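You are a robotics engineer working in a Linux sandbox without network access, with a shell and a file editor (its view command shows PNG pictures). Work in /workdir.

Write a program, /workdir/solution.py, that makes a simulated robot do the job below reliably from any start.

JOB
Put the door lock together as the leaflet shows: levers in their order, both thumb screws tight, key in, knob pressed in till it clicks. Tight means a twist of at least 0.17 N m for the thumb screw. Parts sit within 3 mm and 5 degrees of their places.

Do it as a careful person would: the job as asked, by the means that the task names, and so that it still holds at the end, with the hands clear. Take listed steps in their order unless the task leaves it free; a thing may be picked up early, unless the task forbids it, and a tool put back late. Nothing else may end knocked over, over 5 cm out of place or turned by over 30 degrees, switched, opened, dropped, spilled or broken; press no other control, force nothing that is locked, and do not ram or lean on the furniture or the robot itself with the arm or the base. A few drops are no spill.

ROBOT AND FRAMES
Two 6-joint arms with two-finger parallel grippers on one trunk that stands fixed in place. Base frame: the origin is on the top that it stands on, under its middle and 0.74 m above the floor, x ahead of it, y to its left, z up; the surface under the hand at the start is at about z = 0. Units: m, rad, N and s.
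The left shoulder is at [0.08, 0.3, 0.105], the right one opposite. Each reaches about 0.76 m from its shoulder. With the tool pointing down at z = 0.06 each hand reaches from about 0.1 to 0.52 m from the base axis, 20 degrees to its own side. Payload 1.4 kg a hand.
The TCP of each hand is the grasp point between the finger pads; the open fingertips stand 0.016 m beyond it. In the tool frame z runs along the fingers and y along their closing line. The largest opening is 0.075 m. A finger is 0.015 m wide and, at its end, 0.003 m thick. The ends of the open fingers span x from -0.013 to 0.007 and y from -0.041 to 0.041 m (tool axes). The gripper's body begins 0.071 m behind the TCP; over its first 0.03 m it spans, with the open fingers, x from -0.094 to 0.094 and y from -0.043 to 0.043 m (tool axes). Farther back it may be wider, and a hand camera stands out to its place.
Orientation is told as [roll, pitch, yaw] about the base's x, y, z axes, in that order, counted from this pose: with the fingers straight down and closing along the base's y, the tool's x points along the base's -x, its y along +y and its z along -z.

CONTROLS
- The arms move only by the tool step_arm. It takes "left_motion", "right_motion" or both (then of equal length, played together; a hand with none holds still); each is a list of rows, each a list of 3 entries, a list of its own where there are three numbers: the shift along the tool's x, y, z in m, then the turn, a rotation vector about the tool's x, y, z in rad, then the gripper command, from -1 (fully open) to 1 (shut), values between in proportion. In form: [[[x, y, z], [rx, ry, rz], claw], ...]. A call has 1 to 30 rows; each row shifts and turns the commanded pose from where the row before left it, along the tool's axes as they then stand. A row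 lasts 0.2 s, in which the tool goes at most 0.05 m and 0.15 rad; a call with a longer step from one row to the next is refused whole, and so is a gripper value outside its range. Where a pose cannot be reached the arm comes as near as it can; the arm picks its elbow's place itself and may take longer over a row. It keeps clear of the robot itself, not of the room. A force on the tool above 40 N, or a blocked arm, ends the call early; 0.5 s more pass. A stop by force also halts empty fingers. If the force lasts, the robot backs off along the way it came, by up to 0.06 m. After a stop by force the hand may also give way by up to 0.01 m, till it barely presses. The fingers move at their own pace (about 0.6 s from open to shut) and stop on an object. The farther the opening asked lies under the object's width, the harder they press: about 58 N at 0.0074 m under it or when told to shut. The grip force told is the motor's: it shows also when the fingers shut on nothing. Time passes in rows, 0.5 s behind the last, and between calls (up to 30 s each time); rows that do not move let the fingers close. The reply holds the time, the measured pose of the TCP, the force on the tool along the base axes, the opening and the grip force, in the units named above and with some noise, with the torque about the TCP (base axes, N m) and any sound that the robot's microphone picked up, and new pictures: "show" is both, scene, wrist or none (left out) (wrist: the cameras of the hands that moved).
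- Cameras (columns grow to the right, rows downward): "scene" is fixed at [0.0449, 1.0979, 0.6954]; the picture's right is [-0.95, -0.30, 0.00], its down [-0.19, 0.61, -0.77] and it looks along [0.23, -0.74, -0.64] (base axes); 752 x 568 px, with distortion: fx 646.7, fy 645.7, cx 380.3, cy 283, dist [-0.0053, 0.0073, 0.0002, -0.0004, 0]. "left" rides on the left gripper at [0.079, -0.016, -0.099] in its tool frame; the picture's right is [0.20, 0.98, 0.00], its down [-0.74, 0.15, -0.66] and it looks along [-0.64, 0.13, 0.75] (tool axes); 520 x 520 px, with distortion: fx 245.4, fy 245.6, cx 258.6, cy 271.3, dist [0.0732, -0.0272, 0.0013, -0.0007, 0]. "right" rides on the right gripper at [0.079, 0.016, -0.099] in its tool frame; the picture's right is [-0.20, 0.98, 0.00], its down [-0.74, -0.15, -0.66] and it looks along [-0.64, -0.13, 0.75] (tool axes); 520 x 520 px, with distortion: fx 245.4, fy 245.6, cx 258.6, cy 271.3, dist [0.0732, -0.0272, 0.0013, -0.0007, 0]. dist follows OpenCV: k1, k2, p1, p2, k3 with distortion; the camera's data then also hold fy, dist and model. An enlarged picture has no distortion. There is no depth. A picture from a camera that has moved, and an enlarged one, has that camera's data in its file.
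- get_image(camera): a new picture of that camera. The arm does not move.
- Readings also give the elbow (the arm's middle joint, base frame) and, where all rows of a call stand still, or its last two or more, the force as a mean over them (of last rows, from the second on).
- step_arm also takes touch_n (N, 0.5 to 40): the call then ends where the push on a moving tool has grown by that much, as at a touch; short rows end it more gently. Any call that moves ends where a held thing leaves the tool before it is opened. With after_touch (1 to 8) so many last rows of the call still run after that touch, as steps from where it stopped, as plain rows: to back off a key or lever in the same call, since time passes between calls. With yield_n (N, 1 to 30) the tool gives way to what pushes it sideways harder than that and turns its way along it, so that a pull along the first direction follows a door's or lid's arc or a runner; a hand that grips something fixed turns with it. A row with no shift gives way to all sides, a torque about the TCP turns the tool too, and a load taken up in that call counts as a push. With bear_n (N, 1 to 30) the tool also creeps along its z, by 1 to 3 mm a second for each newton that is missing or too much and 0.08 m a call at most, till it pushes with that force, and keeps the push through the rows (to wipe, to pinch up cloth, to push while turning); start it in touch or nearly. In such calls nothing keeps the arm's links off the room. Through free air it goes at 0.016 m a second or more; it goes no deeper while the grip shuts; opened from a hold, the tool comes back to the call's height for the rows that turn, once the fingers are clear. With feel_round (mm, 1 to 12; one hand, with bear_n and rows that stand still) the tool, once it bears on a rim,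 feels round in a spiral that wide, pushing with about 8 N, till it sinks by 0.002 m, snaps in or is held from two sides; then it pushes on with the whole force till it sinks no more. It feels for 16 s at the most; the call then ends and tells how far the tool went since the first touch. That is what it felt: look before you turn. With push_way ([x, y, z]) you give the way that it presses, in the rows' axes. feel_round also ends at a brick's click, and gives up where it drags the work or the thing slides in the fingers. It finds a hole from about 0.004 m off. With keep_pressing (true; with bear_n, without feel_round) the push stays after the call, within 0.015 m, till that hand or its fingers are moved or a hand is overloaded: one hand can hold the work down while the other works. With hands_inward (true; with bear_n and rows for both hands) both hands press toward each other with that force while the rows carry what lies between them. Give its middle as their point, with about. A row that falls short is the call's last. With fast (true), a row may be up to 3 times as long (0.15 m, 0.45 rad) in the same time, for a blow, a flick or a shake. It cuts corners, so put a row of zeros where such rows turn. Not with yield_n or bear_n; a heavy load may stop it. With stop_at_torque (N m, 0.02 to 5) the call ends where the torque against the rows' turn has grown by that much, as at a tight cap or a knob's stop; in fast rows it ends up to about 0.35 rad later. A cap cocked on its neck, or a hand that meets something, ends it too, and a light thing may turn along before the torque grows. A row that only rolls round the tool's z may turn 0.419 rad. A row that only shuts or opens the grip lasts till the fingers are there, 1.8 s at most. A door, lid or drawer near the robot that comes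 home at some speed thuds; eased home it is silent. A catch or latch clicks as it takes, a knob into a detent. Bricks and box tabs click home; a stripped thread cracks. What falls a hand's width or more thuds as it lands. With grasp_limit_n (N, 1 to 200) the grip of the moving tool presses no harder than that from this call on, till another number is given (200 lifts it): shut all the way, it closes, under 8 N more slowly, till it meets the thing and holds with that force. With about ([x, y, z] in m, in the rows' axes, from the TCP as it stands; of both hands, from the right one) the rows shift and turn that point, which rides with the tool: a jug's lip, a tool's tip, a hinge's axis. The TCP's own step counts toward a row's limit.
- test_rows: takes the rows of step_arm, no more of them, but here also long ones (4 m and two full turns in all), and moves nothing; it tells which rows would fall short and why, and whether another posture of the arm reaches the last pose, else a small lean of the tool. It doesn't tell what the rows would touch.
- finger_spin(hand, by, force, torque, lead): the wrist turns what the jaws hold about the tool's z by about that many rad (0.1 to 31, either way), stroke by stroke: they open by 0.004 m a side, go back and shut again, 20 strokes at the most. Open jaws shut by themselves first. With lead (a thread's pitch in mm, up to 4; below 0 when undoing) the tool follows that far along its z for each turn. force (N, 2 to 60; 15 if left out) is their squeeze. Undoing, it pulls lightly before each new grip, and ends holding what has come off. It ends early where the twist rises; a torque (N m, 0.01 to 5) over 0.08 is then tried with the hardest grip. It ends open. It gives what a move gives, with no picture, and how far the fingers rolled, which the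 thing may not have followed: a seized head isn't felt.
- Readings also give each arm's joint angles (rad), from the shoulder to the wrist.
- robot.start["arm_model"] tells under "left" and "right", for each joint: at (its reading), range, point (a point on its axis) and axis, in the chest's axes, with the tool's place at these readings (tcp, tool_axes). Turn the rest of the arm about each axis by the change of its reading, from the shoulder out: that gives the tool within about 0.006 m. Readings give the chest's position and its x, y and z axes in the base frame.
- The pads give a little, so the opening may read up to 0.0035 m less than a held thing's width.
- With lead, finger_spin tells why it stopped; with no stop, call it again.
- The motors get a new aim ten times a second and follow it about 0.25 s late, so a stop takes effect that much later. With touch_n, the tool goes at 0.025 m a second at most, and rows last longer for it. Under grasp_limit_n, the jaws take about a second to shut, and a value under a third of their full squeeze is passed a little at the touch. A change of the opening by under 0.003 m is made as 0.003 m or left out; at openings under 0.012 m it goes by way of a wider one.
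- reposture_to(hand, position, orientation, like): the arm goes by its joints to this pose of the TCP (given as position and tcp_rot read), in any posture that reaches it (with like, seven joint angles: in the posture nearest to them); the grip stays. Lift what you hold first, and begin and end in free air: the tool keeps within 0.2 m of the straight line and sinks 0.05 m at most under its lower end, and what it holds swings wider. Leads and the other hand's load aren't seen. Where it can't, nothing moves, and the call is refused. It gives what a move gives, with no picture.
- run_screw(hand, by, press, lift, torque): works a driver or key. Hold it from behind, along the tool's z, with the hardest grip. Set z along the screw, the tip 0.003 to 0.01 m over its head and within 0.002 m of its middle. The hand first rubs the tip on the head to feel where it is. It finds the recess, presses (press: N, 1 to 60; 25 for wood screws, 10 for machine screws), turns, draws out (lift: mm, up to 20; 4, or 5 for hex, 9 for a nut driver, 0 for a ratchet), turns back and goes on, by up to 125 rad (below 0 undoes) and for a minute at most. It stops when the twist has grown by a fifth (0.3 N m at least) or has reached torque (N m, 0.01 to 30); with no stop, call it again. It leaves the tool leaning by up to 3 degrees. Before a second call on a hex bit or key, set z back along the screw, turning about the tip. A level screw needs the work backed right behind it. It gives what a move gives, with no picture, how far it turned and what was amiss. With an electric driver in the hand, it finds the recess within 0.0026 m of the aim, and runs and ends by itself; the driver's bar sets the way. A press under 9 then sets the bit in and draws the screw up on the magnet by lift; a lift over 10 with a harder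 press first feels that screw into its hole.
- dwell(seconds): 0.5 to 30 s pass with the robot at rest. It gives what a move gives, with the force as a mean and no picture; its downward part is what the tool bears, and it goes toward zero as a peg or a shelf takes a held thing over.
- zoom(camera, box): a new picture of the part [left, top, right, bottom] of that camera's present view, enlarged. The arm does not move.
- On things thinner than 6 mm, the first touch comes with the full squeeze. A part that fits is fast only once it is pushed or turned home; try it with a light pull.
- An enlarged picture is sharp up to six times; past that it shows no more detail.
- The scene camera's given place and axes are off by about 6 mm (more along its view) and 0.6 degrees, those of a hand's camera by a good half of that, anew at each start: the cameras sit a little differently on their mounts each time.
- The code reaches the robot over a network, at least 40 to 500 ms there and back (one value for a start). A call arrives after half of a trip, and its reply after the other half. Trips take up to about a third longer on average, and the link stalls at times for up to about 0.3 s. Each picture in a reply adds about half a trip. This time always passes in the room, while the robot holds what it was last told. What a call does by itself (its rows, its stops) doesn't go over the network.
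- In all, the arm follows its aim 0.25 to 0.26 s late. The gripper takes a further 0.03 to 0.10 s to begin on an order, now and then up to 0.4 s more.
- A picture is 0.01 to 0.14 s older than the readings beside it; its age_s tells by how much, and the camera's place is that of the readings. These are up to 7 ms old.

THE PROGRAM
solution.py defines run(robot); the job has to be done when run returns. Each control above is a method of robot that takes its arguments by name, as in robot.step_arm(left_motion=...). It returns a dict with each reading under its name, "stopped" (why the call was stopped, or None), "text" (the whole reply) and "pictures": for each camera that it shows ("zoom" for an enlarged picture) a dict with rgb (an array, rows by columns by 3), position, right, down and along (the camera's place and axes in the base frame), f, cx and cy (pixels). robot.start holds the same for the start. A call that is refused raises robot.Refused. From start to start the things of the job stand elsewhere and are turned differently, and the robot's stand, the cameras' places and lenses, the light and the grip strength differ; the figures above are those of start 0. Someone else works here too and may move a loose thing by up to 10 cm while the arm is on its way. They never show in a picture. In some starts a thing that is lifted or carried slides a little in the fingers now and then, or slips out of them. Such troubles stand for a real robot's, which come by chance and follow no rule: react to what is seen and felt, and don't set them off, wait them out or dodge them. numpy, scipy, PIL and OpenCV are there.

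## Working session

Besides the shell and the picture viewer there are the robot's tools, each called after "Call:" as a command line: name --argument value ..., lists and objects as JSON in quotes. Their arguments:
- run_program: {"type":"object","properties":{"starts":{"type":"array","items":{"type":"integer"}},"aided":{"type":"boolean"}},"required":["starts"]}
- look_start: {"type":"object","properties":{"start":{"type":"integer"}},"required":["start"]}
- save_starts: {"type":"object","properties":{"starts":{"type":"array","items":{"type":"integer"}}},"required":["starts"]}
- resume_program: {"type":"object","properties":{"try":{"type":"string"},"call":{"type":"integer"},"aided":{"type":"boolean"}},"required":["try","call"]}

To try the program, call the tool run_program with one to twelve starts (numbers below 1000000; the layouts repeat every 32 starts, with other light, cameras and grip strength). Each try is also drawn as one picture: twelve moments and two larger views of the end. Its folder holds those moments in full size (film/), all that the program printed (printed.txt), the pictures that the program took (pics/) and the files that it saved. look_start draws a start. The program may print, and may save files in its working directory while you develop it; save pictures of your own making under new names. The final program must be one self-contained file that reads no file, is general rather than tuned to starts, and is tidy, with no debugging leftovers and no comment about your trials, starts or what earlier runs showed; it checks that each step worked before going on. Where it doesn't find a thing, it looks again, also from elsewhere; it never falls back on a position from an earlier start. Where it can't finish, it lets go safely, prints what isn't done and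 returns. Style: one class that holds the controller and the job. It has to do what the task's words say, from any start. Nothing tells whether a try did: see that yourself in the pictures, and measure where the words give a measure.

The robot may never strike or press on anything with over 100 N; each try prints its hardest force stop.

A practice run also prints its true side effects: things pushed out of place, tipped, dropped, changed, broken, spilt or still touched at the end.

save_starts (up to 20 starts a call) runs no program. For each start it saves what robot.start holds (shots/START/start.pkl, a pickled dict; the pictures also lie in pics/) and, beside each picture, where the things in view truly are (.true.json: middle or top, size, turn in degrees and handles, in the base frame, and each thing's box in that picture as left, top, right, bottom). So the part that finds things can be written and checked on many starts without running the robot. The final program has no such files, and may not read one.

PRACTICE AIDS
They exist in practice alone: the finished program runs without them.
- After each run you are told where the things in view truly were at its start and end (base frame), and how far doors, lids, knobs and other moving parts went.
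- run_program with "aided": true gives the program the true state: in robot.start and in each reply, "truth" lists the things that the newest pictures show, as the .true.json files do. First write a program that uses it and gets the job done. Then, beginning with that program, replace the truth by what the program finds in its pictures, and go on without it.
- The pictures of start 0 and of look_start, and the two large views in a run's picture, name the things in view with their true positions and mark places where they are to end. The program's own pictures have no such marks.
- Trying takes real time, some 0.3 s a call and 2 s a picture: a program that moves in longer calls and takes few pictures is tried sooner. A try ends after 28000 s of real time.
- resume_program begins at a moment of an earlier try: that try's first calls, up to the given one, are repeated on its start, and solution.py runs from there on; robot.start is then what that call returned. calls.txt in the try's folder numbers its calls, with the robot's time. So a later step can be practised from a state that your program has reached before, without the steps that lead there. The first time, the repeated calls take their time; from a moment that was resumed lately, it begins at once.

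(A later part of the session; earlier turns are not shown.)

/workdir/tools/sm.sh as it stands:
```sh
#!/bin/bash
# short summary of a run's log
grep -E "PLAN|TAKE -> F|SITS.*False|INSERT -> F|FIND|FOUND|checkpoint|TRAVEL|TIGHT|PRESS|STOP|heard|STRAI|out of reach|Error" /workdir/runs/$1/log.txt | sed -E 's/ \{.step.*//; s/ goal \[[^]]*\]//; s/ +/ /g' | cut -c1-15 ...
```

```bash
cd /workdir; ls runs | tail -3; tools/sm.sh 035_start81; echo; tools/sm.sh 035_start94; grep -h "SITS spring" runs/035*/log.txt
```

```text
034_start20
035_start81
035_start94
== checkpoint lock call 12 t 35 real 32
FIND all
FOUND; missing []
== checkpoint found call 144 t 470 real 537
PLAN latch bolt 0 final at [-224.7 105.3 20.3] tip [22. 0. 3.] w 7.6+14 lean 1/0 1s
== checkpoint latch bolt call 195 t 572 real 659
PLAN follower 0 final at [-77.2 84.3 31.6] tip [ 0. 0. 16.5] w 17.9+14 lean 0/0 3s
== checkpoint follower call 240 t 656 real 764
PLAN spring 0 final at [-112.6 -19.4 19.2] tip [ 1.8 0. -0. ] w 11.0+14 lean 1/0 7s
== checkpoint spring call 293 t 758 real 891
PLAN dead bolt 0 final at [-157.8 -50.5 25.5] tip [43.7 0.5 8.5] w 37.2+14 lean 10/9 1s
== checkpoint dead bolt call 342 t 850 real 1003
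PLAN brass lever 0 final at [167.6 -19.8 23.5] tip [-18. 0. -1.5] w 22.0+14 lean 0/0 1s
== checkpoint brass lever call 397 t 949 real 1137
PLAN copper lever 0 final at [ 168.7 -129.6 23.7] tip [-18. 0. -1.5] w 22.0+14 lean 0/0 1s
== checkpoint copper lever call 440 t 1027 real 1241
PLAN blue lever 0 final at [169. -75.3 24. ] tip [-18. 0. -1.5] w 22.0+14 lean 0/0 1s
== checkpoint blue lever call 488 t 1118 real 1348
PLAN cover 0 final at [193.3 120.2 33.7] tip [-19.5 26.4 5. ] w 29.6+14 lean 9/9 0s
== checkpoint cover call 565 t 1271 real 1569
PLAN first screw 0 STAGE at [-56.5 176.7 7.3] tip [ 3.2 0. 20.4] w 22.7+6 lean 24/36 3s
PLAN first screw 0 final at [-263.9 -38.6 24.8] tip [ 3.2 0. 15.6] w 22.7+14 lean 36/54 2s
TAKE -> False gap 36.5
FIND ['first screw']
FOUND; missing []
== checkpoint refound call 605 t 1367 real 1673
PLAN first screw 1 final at [-261.1 -39.3 21.2] tip [-3.2 -0. 15.6] w 22.7+14 lean 35/54 1s
== checkpoint first screw call 672 t 1488 real 1891
PLAN second screw 0 final at [ 4.9 -123.8 30.1] tip [ 0. 0. 14.] w 22.7+14 lean 1/0 5s
== checkpoint second screw call 719 t 1579 real 2023
TIGHTEN first screw True
== checkpoint tight first screw call 802 t 1888 real 2651
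TIGHTEN second screw True
== checkpoint tight second screw call 879 t 2179 real 3268
PLAN key 0 final at [ 51.3 -124.5 69.8] tip [ 0. 0. 54.] w 4.8+14 lean 4/0 0s
== checkpoint key call 940 t 2287 real 3488
PLAN knob 0 STAGE at [-426.8 -50.9 20. ] tip [ 8.9 1.6 67. ] w 46.0+14 lean 17/20 5s
PLAN knob 0 final at [-283.4 -72.2 29.7] tip [-5.3 -0. 59.7] w 46.0+14 lean 37/36 1s
== checkpoint knob call 1044 t 2498 real 3916
 [1059] step 4 z114.0 F[ 2.4 -0.5 21.9] T-0.05 gap12.2 g0 heard: snap
PRESS knob True

== checkpoint lock call 10 t 29 real 27
FIND all
FOUND; missing []
== checkpoint found call 100 t 287 real 355
PLAN latch bolt 0 final at [-234.7 63.7 20. ] tip [22. 0. 3.] w 7.6+14 lean 1/0 1s
== checkpoint latch bolt call 153 t 378 real 455
PLAN follower 0 final at [-439.6 20.4 20.4] tip [ 0. 0. 16.5] w 17.9+14 lean 0/0 2s
== checkpoint follower call 201 t 462 real 544
PLAN spring 0 final at [-23.8 118.2 18.5] tip [-1.8 0. 0.3] w 11.0+14 lean 4/9 8s
== checkpoint spring call 250 t 552 real 660
PLAN dead bolt 0 STAGE at [-226. -27.2 22.6] tip [32. 0. 6.] w 23.8+14 lean 0/0 7s
PLAN dead bolt 0 final at [-201.9 -59.7 29.8] tip [43.7 0.5 8.5] w 37.2+14 lean 9/9 1s
== checkpoint dead bolt call 337 t 707 real 837
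PLAN brass lever 0 final at [168.4 -20.6 23. ] tip [-18. 0. -1.5] w 22.0+14 lean 0/0 1s
== checkpoint brass lever call 393 t 791 real 963
PLAN copper lever 0 final at [ 167.5 -129.5 22.8] tip [-18. 0. -1.5] w 22.0+14 lean 0/0 1s
== checkpoint copper lever call 453 t 879 real 1094
PLAN blue lever 0 final at [167.3 -73.9 22.8] tip [-18. 0. -1.5] w 22.0+14 lean 0/0 1s
== checkpoint blue lever call 507 t 959 real 1206
PLAN cover 0 final at [194.4 120.8 33.6] tip [-19.5 26.4 5. ] w 29.6+14 lean 9/9 0s
SITS cover False [([0.33, 0.25, 0.045], -90.0, 0)]
PLAN cover 1 final at [-21. 24.5 44.8] tip [-19.6 26.5 5. ] w 29.6+14 lean 9/9 1s
SITS cover False [([0.33, 0.251, 0.045], -90.0, 0)]
PLAN cover 2 final at [-21. 24.2 44.9] tip [-19.8 26.6 5. ] w 29.6+14 lean 9/9 1s
SITS cover False [([0.33, 0.25, 0.045], -90.0, 0)]
PLAN cover 3 final at [-21. 24.5 45.1] tip [-19.6 26.5 5. ] w 29.6+14 lean 9/9 1s
== checkpoint cover call 742 t 1343 real 1714
PLAN first screw 0 final at [-225.6 -206.6 9.4] tip [ 2.8 0. 15.2] w 22.7+14 lean 45/45 1s
 [873] step 4 z70.9 F[ 0.1 -0.3 -1.2] T0.01 gap21.1 g57 STOP stopped in row 4 (left hand): the force on the tool passed its limit at 40 N (the reading
SITS first screw False [([0.333, 0.31, 0.048], 177.0, 24), ([0.151, 0.365, 0.013], -36.0, 0)]
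PLAN first screw 1 final at [-64.5 4.5 52.4] tip [-0.6 -0. 14. ] w 22.7+14 lean 15/9 3s
== checkpoint first screw call 955 t 1652 real 2603
PLAN second screw 0 final at [-116.9 -178.7 18.2] tip [-0.6 0. 14. ] w 22.7+14 lean 9/9 4s
== checkpoint second screw call 1007 t 1726 real 2711
TIGHTEN first screw True
== checkpoint tight first screw call 1085 t 1997 real 3247
TIGHTEN second screw True
== checkpoint tight second screw call 1163 t 2268 real 3805
PLAN key 0 final at [ 50.4 -124.7 69.8] tip [ 0. 0. 54.] w 4.8+14 lean 5/0 0s
== checkpoint key call 1335 t 2504 real 4484
PLAN knob 0 STAGE at [-312.3 -3. 25.4] tip [ 3. 0. 25.5] w 9.0+14 lean 6/8 8s
PLAN knob 0 final at [-259.8 -64.9 30.8] tip [-5.3 -0. 59.7] w 46.0+14 lean 37/36 2s
== checkpoint knob call 1439 t 2689 real 4811
 [1451] step 4 z114.8 F[-0.1 0.2 16.5] T0.01 gap12.2 g0 heard: snap stops so far: 1, the hardest at 40 N
PRESS knob True
SITS spring True [([0.356, 0.308, 0.025], -93.0, 0)]
SITS spring True [([0.356, 0.308, 0.025], -91.0, 0)]
```

```bash
cd /workdir && L=runs/035_start94/log.txt; n=$(grep -n "PLAN cover 0" $L | cut -d: -f1); m=$(grep -n "checkpoint cover" $L | cut -d: -f1); sed -n "${n},${m}p" $L | grep -E "WATCH|locate|SITS|anchor|INSERT|HELD" | cut -c1-130 | awk '/WATCH/{w=$0;next} {if(w)print w; w=""; print}'
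```

```text
  anchor 509 False [-0. -0.  0.]
  anchor 528 True [ 0.6  0.4 -1. ]
  WATCH 552 off [0.8 0.5 6.4] [ 1.5  0.1 -0. ] L [ 0.1 -0.  -0.1] 
  dip 26 -> 21 HELD lag 36
  WATCH 556 off [ 0.9 -0.3  1.5] [ 0.3  0.8 -0.2] L [-0.2  0.1  1. ] 
  dip 18 -> 4 HELD lag 38
  WATCH 560 off [0.9 0.4 1. ] [ 0.7  0.2 -0.2] L [0.2 0.  0.3] 
INSERT -> True
  locate 565 1 [-0.7  0.  -2.5] [-0.6  0.1 -0.1]
  anchor 567 True [-0.   0.3 -3. ]
  locate 567 2 [ 0.1 -0.  -3. ] [-0.1  0.1 -0. ]
  anchor 569 False [-0.  0.  0.]
SITS cover False [([0.33, 0.25, 0.045], -90.0, 0)]
  anchor 571 True [ 1.5  0.4 -0.8]
  anchor 587 True [-0.1 -0.5  0.1]
  WATCH 612 off [ 0.6 -0.4  0.5] [0.2 0.2 0. ] L [0.4 0.1 0.5] 
  dip 14 -> 5 HELD lag 36
  WATCH 616 off [ 0.7 -0.4 -0.1] [-0.2  0.  -0.1] L [-0.1 -0.   0.3] 
INSERT -> True
  locate 620 1 [ 0.   0.  -2.6] [-0.6  0.3  0. ]
  anchor 622 True [ 0.1  0.3 -2.7]
  locate 622 2 [ 0.   0.  -2.7] [-0.4  0.3  0.1]
  anchor 624 True [ 1.   1.1 -2.9]
  locate 624 3 [-0.2  0.1 -3.2] [0.1 0.5 0.5]
SITS cover False [([0.33, 0.251, 0.045], -90.0, 0)]
  anchor 626 True [-1.3  0.8 -1.3]
  anchor 642 True [-0.7  0.4 -0.2]
  WATCH 674 off [ 1.3  0.5 -0.6] [ 0.2 -0.1 -0.3] L [-0.   0.4 -0. ] 
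  dip 11 -> 3 HELD lag 39
  WATCH 679 off [ 1.1  0.1 -0.7] [ 0.1 -0.1 -0.3] L [ 0.7  0.2 -0.1] 
INSERT -> True
  locate 683 1 [ 0.   0.1 -3.3] [ 0.2 -0.2 -0.2]
  anchor 685 True [-0.2  0.3 -2.4]
  locate 685 2 [ 0.1  0.1 -3.3] [ 0.2 -0.1 -0.1]
  anchor 687 True [ 1.   1.1 -2.9]
  locate 687 3 [ 0.1  0.1 -3. ] [0.3 0.5 0.1]
SITS cover False [([0.33, 0.25, 0.045], -90.0, 0)]
  anchor 690 True [ 0.4  0.2 -0.6]
  anchor 708 True [-0.  -0.3 -0. ]
  WATCH 734 off [ 0.1 -0.5  0.9] [0.  0.6 0.2] L [0.2 0.2 0.3] 
  dip 16 -> 7 HELD lag 35
  WATCH 738 off [1.1 0.2 0. ] [-0.2  0.2 -0. ] L [ 0.  -0.   0.3] 
INSERT -> True
  locate 742 1 [ 0.2 -0.1 -0.1] [ 0.6 -0.2 -0. ]
SITS cover True [([0.33, 0.25, 0.045], -90.0, 0)]
```

```bash
cd /workdir && L=runs/035_start94/log.txt; n=$(grep -n "PLAN first screw 0" $L | cut -d: -f1); m=$(grep -n "PLAN first screw 1" $L | cut -d: -f1); sed -n "${n},${m}p" $L | grep -v "shake\|overlook" | cut -c1-135 | head -150
```

```text
PLAN first screw 0 final at [-225.6 -206.6    9.4] tip [ 2.8  0.  15.2] w 22.7+14 lean 45/45 goal [-58.  -2.  19.   0.   0.  45.] 1s
   [743] step 14  z78.2 F[-0.1  2.8  1. ] T0.04 gap37.0 g0  
  anchor 744 True [ 0.3  0.  -0.9]
  grasp 745 first screw score 0.54 n 161 [ 2.  -0.5 -2. ] [ 1.   0.2 -0. ]
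   [746] step 12  z36.4 F[ 2.3 -0.9  1.6] T0.05 gap37.0 g0  
   [747] step 11  z41.9 F[ 0.   0.  -0.2] T-0.02 gap37.0 g0  
   [748] step 11  z39.8 F[ 0.7 -1.4 -0.1] T-0.06 gap37.0 g0  
  grasp 749 first screw score 0.48 n 159 [-0.3  1.9  0.1] [-0.1 -0.  -0.1]
   [750] step 4  z29.7 F[-1.5  0.2  2.7] T-0.02 gap37.0 g0  
   [751] step 11  z33.3 F[ 0.6 -1.5 -0.8] T0.02 gap37.0 g0  
   [752] step 11  z30.4 F[ 0.4 -1.   0.2] T-0.01 gap37.0 g0  
   [753] step 3  z23.7 F[ 0.3 -0.2  2.4] T-0.01 gap37.0 g0  
   [754] step 3  z23.4 F[-0.5 -0.3  2.3] T0.01 gap21.1 g56  
   [755] step 5  z43.7 F[-0.7  0.  -4.2] T0.03 gap21.1 g57  
   [756] step 2  z43.1 F[-0.8 -1.1  0.1] T-0.01 gap21.1 g57  
   [757] step 11  z42.7 F[ 0.   0.  -1.1] T0.02 gap21.1 g57  
TAKE -> True gap 21.1
   [760] step 30  z101.0 F[ 0.6  5.4 -0.1] T0.00 gap21.1 g57  
   [761] step 7  z96.0 F[2.6 4.1 0.9] T0.07 gap21.1 g57  
  anchor 762 True [0.3 1.7 0.8]
  see_grip 763 first screw score 0.49 n 144 [-0.2  0.1  0. ] [-0.2 -0.2 -0.3]
   [764] step 6  z86.8 F[ 0.1  5.2 -0.3] T0.01 gap21.1 g57  
   [765] step 11  z84.8 F[ 0.  -1.3 -1.3] T0.00 gap21.1 g58  
  locate 767 1 [-0.1  0.2  0.9] [ 1.2 -0.8 -0.1]
  WATCH 767 off [ 0.8 -2.8 18.8] [ 4.3  1.6 -1.5] L [ 0.1  0.4 -1.6] 
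  locate 769 1 [ 0.1  0.2 -0.1] [ 0.9 -0.2 -0. ]
  WATCH 769 off [ 0.8 -2.4 18.8] [ 5.2  1.4 -1.7] L [ 0.  0. -0.] 
   [770] step 9  z86.9 F[-0.8  0.3 -2.2] T0.05 gap21.1 g57  
   [771] step 5  z78.9 F[-2.3 -1.9  0.2] T0.00 gap21.1 g57  
  dip 34 -> 39  lag 9
  locate 773 1 [ 0. -0. -0.] [-0.  -0.3 -0. ]
  WATCH 773 off [-1.1  0.1 13.8] [ 3.4 -0.6 -0.2] L [-0.9 -0.4  0.9] 
   [774] step 9  z79.6 F[ 0.1  1.1 -2.2] T0.04 gap21.1 g57  
  locate 776 1 [-0.   0.1  0.1] [0.5 0.2 0. ]
  WATCH 776 off [-1.5  0.9 14.2] [ 4.  -0.5  0.5] L [ 0.3  0.2 -0.4] 
   [777] step 9  z80.1 F[-1.4 -1.7 -0.4] T0.03 gap21.1 g57  
  locate 779 1 [ 0. -0. -0.] [-0.2 -0.2 -0. ]
  WATCH 779 off [-1.4  1.3 14.8] [ 4.3 -0.3 -0. ] L [-0.5 -0.2  0.1] 
  locate 781 1 [-0.1  0.   0.4] [0.2 0.1 0. ]
  WATCH 781 off [-1.6  1.5 15.2] [ 4.6 -0.2 -0.1] L [-0.   0.1 -0. ] 
   [782] step 4  z74.9 F[-2.9 -1.1  0.7] T-0.02 gap21.1 g57  
   [783] step 3  z71.5 F[-3.2 -4.   2.3] T0.05 gap21.1 g57  
  dip 52 -> 52  lag 12
  locate 785 1 [0.4 0.1 0. ] [-1.5 -0.4 -0.1]
  WATCH 785 off [0.4 0.4 7.4] [ 1.3 -2.4 -1.5] L [0.2 0.2 0.6] 
   [786] step 9  z72.0 F[-1.3 -3.9 -1. ] T-0.01 gap21.1 g57  
   [787] step 4  z71.3 F[-5.7 -1.9  3.7] T0.01 gap21.1 g56  
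   [788] step 1  z71.2 F[-6.6 -1.7  5.3] T0.03 gap21.1 g57  
  dip 27 -> 25  lag 21
  locate 790 1 [ 0.   0.1 -0.2] [0.2 0.  0. ]
  WATCH 790 off [0.4 0.5 7.3] [-0.2 -5.5 -0.1] L [-0.5 -0.3  0.4] 
   [791] step 9  z71.8 F[-1.7  2.2 -1.2] T-0.03 gap21.1 g57  
   [792] step 4  z70.8 F[-7.1 -1.1  5.5] T-0.01 gap21.1 g57  
   [793] step 2  z70.3 F[-8.6  0.4  7.5] T-0.05 gap21.1 g57  
   [794] step 1  z70.0 F[-8.7  1.5  7.7] T0.04 gap21.1 g56  
  dip 28 -> 34  lag 26
  locate 796 1 [-0.   0.1 -0.3] [0.2 0.4 0. ]
  WATCH 796 off [0.9 0.6 7.1] [-0.5 -7.7  0.1] L [-0.1  0.4  0.1] 
   [797] step 9  z70.7 F[-6.7  4.8  1. ] T0.00 gap21.1 g57  
   [798] step 3  z70.0 F[-7.7  1.8  6.6] T-0.02 gap21.1 g57  
   [799] step 1  z69.9 F[-8.4  3.5  8.6] T0.01 gap21.1 g57  
   [800] step 1  z69.7 F[-8.2  2.2  8.5] T-0.02 gap21.1 g57  
  dip 19 -> 19  lag 30
  locate 802 1 [-0.1 -0.1  0. ] [-0.5  0.6 -0.1]
  WATCH 802 off [0.8 0.5 7.3] [-1.1 -7.9 -0.4] L [-0.5  0.1  0.4] 
   [803] step 9  z70.4 F[-2.3  6.2  3.2] T0.03 gap21.1 g57  
   [804] step 4  z69.5 F[-8.4  3.1  7.2] T-0.01 gap21.1 g57  
   [805] step 1  z69.5 F[-7.1  4.4  7.8] T-0.06 gap21.1 g57  
   [806] step 1  z69.3 F[-9.6  4.9  8.8] T-0.02 gap21.1 g57  
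  dip 23 -> 23  lag 31
  locate 808 1 [-0.1 -0.   0.1] [-0.3  0.5 -0.1]
  WATCH 808 off [1.  0.8 7.4] [-1.8 -9.1 -0.5] L [-0.2  0.1 -0. ] 
   [809] step 9  z70.0 F[-3.1  5.9  2.9] T0.05 gap21.1 g57  
   [810] step 4  z69.3 F[-7.3  3.9  8.3] T0.03 gap21.1 g57  
   [811] step 1  z69.0 F[-8.8  4.4  8.8] T-0.03 gap21.1 g57  
   [812] step 1  z69.0 F[-9.5  5.7  9.7] T-0.03 gap21.1 g57  
  dip 21 -> 16 HELD lag 36
  locate 814 1 [-0.  -0.2  0.3] [-0.6 -0.1 -0.1]
  WATCH 814 off [1.5 0.7 7.9] [ -2.8 -10.5  -0.6] L [0.1 0.1 0.5] 
   [815] step 9  z69.6 F[-4.6  8.5  5.1] T-0.04 gap21.1 g58  
   [816] step 2  z69.0 F[-8.4  5.6  8.8] T-0.01 gap21.1 g57  
   [817] step 2  z68.8 F[-10.1   7.    9.2] T-0.08 gap21.1 g57  
  dip 18 -> 18  lag 27
  locate 819 1 [-0.1  0.1 -0.3] [ 0.2  1.1 -0. ]
  WATCH 819 off [1.6 1.2 7.8] [ -2.6 -10.9  -0.2] L [-0.  -0.   0.1] 
   [820] step 9  z69.6 F[-4.3  7.4  3.7] T0.03 gap21.1 g57  
   [821] step 2  z69.3 F[-6.3  7.1  6.7] T-0.02 gap21.1 g56  
   [822] step 1  z69.1 F[-10.3   4.7   8.1] T-0.03 gap21.1 g57  
   [823] step 1  z68.9 F[-8.6  8.2 10.1] T-0.04 gap21.1 g57  
  dip 8 -> 1 HELD lag 36
  locate 825 1 [-0.1 -0.2  0.3] [-1.1  0.2 -0.2]
  WATCH 825 off [1.8 0.8 8. ] [ -3.5 -10.3  -1.2] L [-0.4  0.1 -0.1] 
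   [826] step 9  z69.1 F[-4.9  5.3  5.1] T0.06 gap21.1 g57  
   [827] step 2  z68.8 F[-7.4  3.6  7.6] T-0.02 gap21.1 g58  
   [828] step 1  z68.5 F[-8.2  4.5  8.7] T-0.01 gap21.1 g57  
   [829] step 1  z68.6 F[-9.   5.9  9.6] T-0.05 gap21.1 g57  
  dip 14 -> 11  lag 34
  locate 831 1 [ 0.1  0.  -0.2] [-0. -0. -0.]
  WATCH 831 off [1.9 0.8 7.8] [ -4.2 -11.8  -0.2] L [-0.2 -0.1 -0. ] 
   [832] step 9  z69.7 F[-5.3 10.6  3.9] T-0.03 gap21.1 g57  
   [833] step 2  z69.0 F[-7.4  5.6  7.2] T-0.04 gap21.1 g57  
   [834] step 1  z68.8 F[-7.4  6.4  9.3] T-0.05 gap21.1 g57  
  dip 11 -> 1 HELD lag 35
  locate 836 1 [-0.1  0.1  0.2] [0.4 0.4 0. ]
  WATCH 836 off [1.7 1.  8. ] [ -3.5 -10.9  -0.1] L [-0.2  0.  -0.2] 
   [837] step 9  z69.0 F[-4.7  6.5  6.2] T-0.01 gap21.1 g57  
   [838] step 2  z68.8 F[-5.3  6.   6.8] T-0.02 gap21.1 g57  
   [839] step 1  z68.5 F[-8.1  5.5  8.8] T-0.02 gap21.1 g58  
   [840] step 1  z68.6 F[-9.   6.4 10.1] T-0.07 gap21.1 g57  
  dip 10 -> 11  lag 30
  locate 842 1 [-0.   0.1 -0.1] [0.3 0.3 0. ]
  WATCH 842 off [1.8 1.3 7.9] [ -2.6 -10.8  -0.2] L [-0.2 -0.1  0.5] 
   [843] step 9  z69.6 F[-5.4 11.1  4.1] T-0.02 gap21.1 g57  
   [844] step 2  z69.2 F[-6.6  9.1  7.6] T-0.06 gap21.1 g56  
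   [845] step 1  z68.7 F[-7.   8.6 11.5] T-0.03 gap21.1 g56  
   [846] step 1  z68.4 F[-8.4  7.9 11. ] T-0.06 gap21.1 g57  
  dip 11 -> 9  lag 33
  locate 848 1 [-0.  0. -0.] [0.1 0.4 0. ]
  WATCH 848 off [1.7 1.5 7.9] [ -2.4 -10.5  -0.5] L [-0.1 -0.1 -0.3] 
   [849] step 9  z69.5 F[-3.7 10.2  2.7] T-0.01 gap21.1 g57  
   [850] step 6  z70.7 F[ 1.4  7.2 -2.1] T-0.04 gap21.1 g57  
   [851] step 1  z70.8 F[ 0.4  8.  -1.9] T0.00 gap21.1 g57  
  dip -46 -> -51  lag -15
  locate 853 1 [ 0.1  0.  -0.2] [0.1 0.  0. ]
  WATCH 853 off [1.7 1.5 7.8] [-1.5 -6.2 -1.1] L [-0.2  0.1 -1.7] 
   [854] step 9  z70.6 F[ 0.4  2.5 -0.4] T0.03 gap21.1 g57  
   [855] step 6  z77.8 F[ 1.3  6.  -1.3] T0.00 gap21.1 g57  
  dip -52 -> -50  lag -16
  locate 857 1 [-0.  -0.3  0.2] [-1.5 -0.5 -0.1]
  WATCH 857 off [ 2.7 -1.9 15. ] [-3.1 -5.3 -1.6] L [ 0.5 -0.8  0.2] 
   [858] step 9  z74.7 F[-0.4  2.6 -0.3] T-0.01 gap21.1 g57  
   [859] step 2  z76.0 F[ 1.3  4.4 -0.4] T0.02 gap21.1 g57  
  dip -4 -> -10  lag -10
  locate 861 1 [ 0.2 -0.1 -0.1] [-0.6 -0.4 -0. ]
  WATCH 861 off [ 3.5 -4.5 12.5] [-5.2 -6.  -0.8] L [ 0.2 -0.2  0.2] 
   [862] step 9  z75.0 F[-0.1 -0.8  0.3] T0.02 gap21.1 g58  
  locate 864 1 [-0.2  0.   0.2] [ 0.1  0.3 -0. ]
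  WATCH 864 off [ 1.5 -3.1 11.7] [-5.2 -5.4 -0.4] L [-0.2 -0.1 -0. ] 
   [865] step 9  z75.4 F[-0.4  3.3  0.4] T-0.03 gap21.1 g57  
  locate 867 1 [-0.   0.1 -0.1] [0.4 0.1 0. ]
  WATCH 867 off [-0.7 -0.4 11.7] [-4.4 -4.9  0.1] L [-0.3 -0.3 -0.3] 
   [868] step 9  z75.9 F[-0.9  2.6  0.3] T-0.01 gap21.1 g57  
  locate 870 1 [-0.  -0.1  0. ] [-0.1  0.  -0. ]
  WATCH 870 off [-1.7  1.  11.9] [-4.1 -4.6  0.1] L [0.1 0.5 0.1] 
  locate 872 1 [0.  0.  0.1] [ 0.  -0.2  0. ]
  WATCH 872 off [-1.6  1.  12.1] [-4.1 -4.8 -0.3] L [-0.1 -0.   0.1] 
   [873] step 4  z70.9 F[ 0.1 -0.3 -1.2] T0.01 gap21.1 g57 STOP stopped in row 4 (left hand): the force on the tool passed its limit at
  dip 45 -> 31 HELD lag 0
  locate 875 1 [-0.1  0.2 -0.1] [ 0.8  1.3 -0. ]
  WATCH 875 off [0.4 0.4 7.4] [-4.3 -4.4 -1.4] L [ 1.1 -0.1  0.3] 
```

```bash
cd /workdir && L=runs/035_start94/log.txt; grep -F "[873]" $L; n=$(grep -nF "[873]" $L | cut -d: -f1); m=$(grep -n "checkpoint first screw" $L | cut -d: -f1); sed -n "$((n+1)),${m}p" $L | grep -v "shake\|overlook\|locate.* 1 " | cut -c1-125 | head -60; echo; n=$(grep -n "PLAN key 0" $L | cut -d: -f1); m=$(grep -n "checkpoint key" $L | cut -d: -f1); sed -n "${n},${m}p" $L | grep -E "WATCH|dip|INSERT|see_grip.*[0-9] key.*xx|locate|SITS|anchor" | cut -c1-100 | awk '/WATCH/{w=$0;next} {if(w)print w; w=""; print}' | head -80
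```

```text
   [873] step 4  z70.9 F[ 0.1 -0.3 -1.2] T0.01 gap21.1 g57 STOP stopped in row 4 (left hand): the force on the tool passed its limit at 40 N (the readings are from after the stop); the commanded pose is now the measured one stops so far: 1, the hardest at 40 N stopped in row 4 (left hand): the force on the tool passed its limit at 40 N (the readings are from after the stop); the commanded pose is now the measured one
  dip 45 -> 31 HELD lag 0
  WATCH 875 off [0.4 0.4 7.4] [-4.3 -4.4 -1.4] L [ 1.1 -0.1  0.3] 
   [876] step 9  z69.4 F[-1.7 -1.5  1.3] T-0.01 gap21.1 g57  stops so far: 1, the hardest at 40 N
   [877] step 3  z67.8 F[-1.4 -0.6  2.4] T-0.03 gap21.1 g57  stops so far: 1, the hardest at 40 N
   [878] step 1  z67.5 F[-2.3 -1.7  3.2] T-0.04 gap21.1 g57  stops so far: 1, the hardest at 40 N
  dip 23 -> 25  lag 18
  WATCH 880 off [ 0.8 -0.1  5.6] [-7.  -8.3 -0.4] L [-0.  -0.5  0.6] 
   [881] step 9  z68.1 F[-0.7 -1.2 -0.7] T0.01 gap21.1 g57  stops so far: 1, the hardest at 40 N
   [882] step 4  z67.3 F[-4.2 -1.1  6. ] T0.00 gap21.1 g57  stops so far: 1, the hardest at 40 N
   [883] step 1  z67.2 F[-7.7 -0.4  6.9] T-0.03 gap21.1 g57  stops so far: 1, the hardest at 40 N
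   [884] step 1  z67.0 F[-6.8  0.9  7.8] T-0.01 gap21.1 g56  stops so far: 1, the hardest at 40 N
  dip 26 -> 26  lag 32
  WATCH 886 off [1.2 0.6 5.2] [ -6.4 -10.4   1.3] L [0.  0.1 0.3] 
   [887] step 9  z67.8 F[-3.  3.  1.] T0.04 gap21.1 g57  stops so far: 1, the hardest at 40 N
   [888] step 3  z67.0 F[-5.   0.6  6.8] T-0.04 gap21.1 g57  stops so far: 1, the hardest at 40 N
   [889] step 1  z66.6 F[-4.1  0.3  6.1] T0.01 gap21.1 g57  stops so far: 1, the hardest at 40 N
   [890] step 1  z66.6 F[-6.7  2.   8.3] T-0.02 gap21.1 g57  stops so far: 1, the hardest at 40 N
  dip 19 -> 16  lag 33
  WATCH 892 off [1.  1.3 4.9] [-3.7 -9.2  0.8] L [-0.1  0.1 -0. ] 
   [893] step 9  z67.5 F[-2.   4.6 -0.3] T0.00 gap21.1 g58  stops so far: 1, the hardest at 40 N
   [894] step 3  z66.8 F[-4.2  0.2  5.8] T0.01 gap21.1 g57  stops so far: 1, the hardest at 40 N
   [895] step 1  z66.5 F[-5.6  1.7  6.4] T-0.02 gap21.1 g57  stops so far: 1, the hardest at 40 N
  dip 12 -> 9  lag 25
  WATCH 897 off [0.8 0.2 5.6] [-5.3 -8.6 -1.5] L [-0.4  0.1  0.1] 
   [898] step 9  z67.3 F[-4.3  6.4  4.4] T-0.05 gap21.1 g57  stops so far: 1, the hardest at 40 N
   [899] step 4  z66.5 F[-7.7  4.6  9. ] T-0.11 gap21.1 g57  stops so far: 1, the hardest at 40 N
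   [900] step 1  z66.4 F[-8.7  4.7  9.2] T-0.07 gap21.1 g57  stops so far: 1, the hardest at 40 N
  dip 21 -> 9 HELD lag 36
  WATCH 902 off [0.9 1.  5.1] [-4.8 -9.8  1.1] L [-0.2 -0.2  0.2] 
INSERT -> True
LET GO first screw True
   [903] step 3  z67.4 F[-2.4  0.5  0. ] T0.04 gap21.1 g57  stops so far: 1, the hardest at 40 N
   [904] step 3  z68.5 F[-0.2  3.6 -1.9] T-0.04 gap28.1 g1  stops so far: 1, the hardest at 40 N
   [905] step 3  z69.1 F[-0.4  0.8 -0.2] T0.00 gap37.0 g0  stops so far: 1, the hardest at 40 N
   [906] step 7  z99.0 F[ 0.1  0.  -3.1] T0.05 gap37.0 g0  stops so far: 1, the hardest at 40 N
   [908] repo 0 {'hand': 'left', 'position': [0.32210511874636555, 0.3210520867728364, 0.09941032509392261], 'like': [-0.7386
   [909] step 18  z136.8 F[-0.7  1.8 -3.2] T0.02 gap37.0 g0  stops so far: 1, the hardest at 40 N
  anchor 910 True [-1.4 -1.4 -0.5]
  locate 910 2 [-2.8  2.8  4.7] [ -8.5 -13.6   2.2]
   [911] step 10  z140.8 F[-4.3  2.9 -2.6] T-0.09 gap37.0 g0  stops so far: 1, the hardest at 40 N
  anchor 912 True [-0.3 -1.  -0.2]
  locate 912 3 [-2.6  2.8  4.5] [-16.4 -17.4  -1. ]
SITS first screw False [([0.333, 0.31, 0.048], 177.0, 24), ([0.151, 0.365, 0.013], -36.0, 0)]
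PLAN first screw 1 final at [-64.5   4.5  52.4] tip [-0.6 -0.  14. ] w 22.7+14 lean 15/9 goal [-58.  -2.  19.   0.   0. -75.]
   [913] step 11  z109.1 F[-5.5 -3.1 -2.1] T0.03 gap37.0 g0  stops so far: 1, the hardest at 40 N
  anchor 914 True [-0.9 -1.  -0.2]
  grasp 915 first screw score 0.57 n 166 [ 0.1 -0.2  0.3] [-0.3 -1.   0.4]
   [916] step 9  z79.4 F[ 0.  -0.5  3.5] T-0.03 gap37.0 g0  stops so far: 1, the hardest at 40 N
   [917] step 9  z76.1 F[ 1.1 -0.3 -0.7] T0.01 gap37.0 g0  stops so far: 1, the hardest at 40 N
   [918] step 9  z77.2 F[-0.4  0.  -1.5] T0.02 gap37.0 g0  stops so far: 1, the hardest at 40 N
  grasp 919 first screw score 0.54 n 166 [-0.2 -0.2  0.6] [-0.4  0.5 -0.6]
   [920] step 3  z73.2 F[-0.5  0.3  1.2] T0.05 gap37.0 g0  stops so far: 1, the hardest at 40 N
   [921] step 9  z68.9 F[ 0.5  0.2 -1.2] T0.06 gap37.0 g0  stops so far: 1, the hardest at 40 N
   [922] step 9  z71.3 F[ 1.3 -0.1 -1.8] T0.01 gap37.0 g0  stops so far: 1, the hardest at 40 N
   [923] step 3  z66.1 F[1.2 0.4 2.5] T0.03 gap37.0 g0  stops so far: 1, the hardest at 40 N
   [924] step 3  z65.9 F[-0.8  1.   2.6] T0.03 gap21.5 g57  stops so far: 1, the hardest at 40 N
   [925] step 6  z88.0 F[ 0.5  0.4 -3.3] T0.01 gap21.5 g57  stops so far: 1, the hardest at 40 N
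   [926] step 2  z87.4 F[-3.2 -0.3 -0.2] T0.02 gap21.5 g57  stops so far: 1, the hardest at 40 N
   [927] step 9  z88.0 F[ 1.   0.6 -0.7] T0.00 gap21.5 g57  stops so far: 1, the hardest at 40 N
TAKE -> True gap 21.5

  anchor 1165 True [-0.1  0.4  0.9]
  anchor 1179 True [-0.2 -1.1  0.3]
  WATCH 1190 off [ 1.1  1.1 33.3] [ 7.6 -2.7  0.3] L [ 0.   0.1 -0. ] 
  dip 12 -> 12  lag 14
  WATCH 1200 off [ 1.1  1.2 31.2] [ 7.  -2.4 -0.3] L [-0.  0.  0.] 
  dip 40 -> 42  lag 9
  WATCH 1203 off [ 1.5 -0.5 21.6] [ 5.  -2.3 -0.6] L [ 0.2  0.3 -0.2] 
  dip 30 -> 37  lag 9
  WATCH 1207 off [ 0.7 -0.2 14.1] [ 3.5 -1.5 -0.1] L [0.  0.4 0.2] 
  dip 30 -> 28  lag 12
  WATCH 1210 off [ 1.3 -0.   8.4] [ 2.2 -0.5  0.3] L [ 0.6  0.  -0.1] 
  dip 30 -> 34  lag 15
  WATCH 1214 off [0.7 0.1 2.7] [ 0.4 -0.1 -0.2] L [ 0.1  0.4 -0.1] 
  dip 27 -> 24  lag 34
  WATCH 1219 off [-0.5  0.7  3.6] [-1.4 -0.  -0.2] L [-1.2  0.5  1.4] 
  dip 29 -> 3 HELD lag 37
  WATCH 1222 off [-0.6  0.6  3.8] [-1.7  0.1  0.1] L [0.3 0.4 0.3] 
  dip 29 -> 2 HELD lag 38
  WATCH 1225 off [-0.7  0.4  3.8] [-1.7  0.1  0.1] L [ 0.4  0.1 -0.1] 
  dip -20 -> -18  lag -23
  WATCH 1228 off [-0.6  0.7  5. ] [-1.6 -0.2  0. ] L [ 0.3 -0.3 -0.7] 
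  dip -21 -> -24  lag -17
  WATCH 1247 off [0.9 1.  7.5] [ 1.6 -0.  -0. ] L [ 0.  -0.  -0.1] 
  dip 34 -> 39  lag 30
  WATCH 1253 off [-0.2  0.1  3.6] [-1.6  0.  -0.4] L [-0.5  1.   1.9] 
  dip 30 -> 0 HELD lag 40
  WATCH 1256 off [-0.3  0.2  3.6] [-1.6  0.1 -0.2] L [-0.2  0.1  0.2] 
  dip 29 -> 2 HELD lag 38
  WATCH 1259 off [-0.6  0.5  3.6] [-1.6  0.4  0.1] L [ 0.4  0.4 -0. ] 
  dip -20 -> -20  lag -26
  WATCH 1262 off [-0.7  0.7  4.9] [-1.6 -0.1  0. ] L [-0.7 -0.4 -0.7] 
  dip -19 -> -22  lag -11
  WATCH 1281 off [0.7 1.  6.7] [ 1.5  0.1 -0.1] L [ 0.6 -0.3  0. ] 
  dip 31 -> 33  lag 28
  WATCH 1285 off [-0.2  0.2  3.5] [-1.4  0.1 -0.4] L [-1.3  1.2  1.6] 
  dip 28 -> 1 HELD lag 39
  WATCH 1288 off [-0.2  0.3  3.8] [-1.7  0.3  0.1] L [ 0.2 -0.1  0.6] 
  dip 28 -> 0 HELD lag 40
  WATCH 1291 off [-0.7  0.5  3.6] [-1.5  0.5 -0.1] L [0.7 0.1 0. ] 
  dip -20 -> -19  lag -27
  WATCH 1295 off [-0.8  0.8  5. ] [-1.5 -0.  -0.1] L [-1.  0. -1.] 
  dip -22 -> -21  lag -22
  WATCH 1299 off [0.5 0.2 3.2] [1.7 0.1 0.4] L [ 0.7 -0.4 -2.1] 
  dip -28 -> -30  lag -18
  WATCH 1316 off [ 2.1  1.  10.5] [ 2.9 -0.6  0.2] L [0.8 0.1 0.1] 
  dip 50 -> 49  lag 23
  WATCH 1320 off [0.5 0.3 4.3] [-1.6 -0.4 -0.4] L [-1.5  0.8  1.8] 
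  dip 26 -> 30  lag 32
  WATCH 1326 off [ 1.7 -0.2  0.2] [-2.   0.2  0.5] L [ 1.   0.2 -0.2] 
  dip 17 -> 2 HELD lag 40
  WATCH 1330 off [ 1.7 -0.2  0.2] [-1.9  0.2  0. ] L [ 0.5 -0.  -0.1] 
INSERT -> True
  locate 1335 1 [-2.3  0.2 -1.2] [-1.  -3.8 -0.3]
SITS key True [([0.291, 0.258, 0.053], -90.0, 5)]
```

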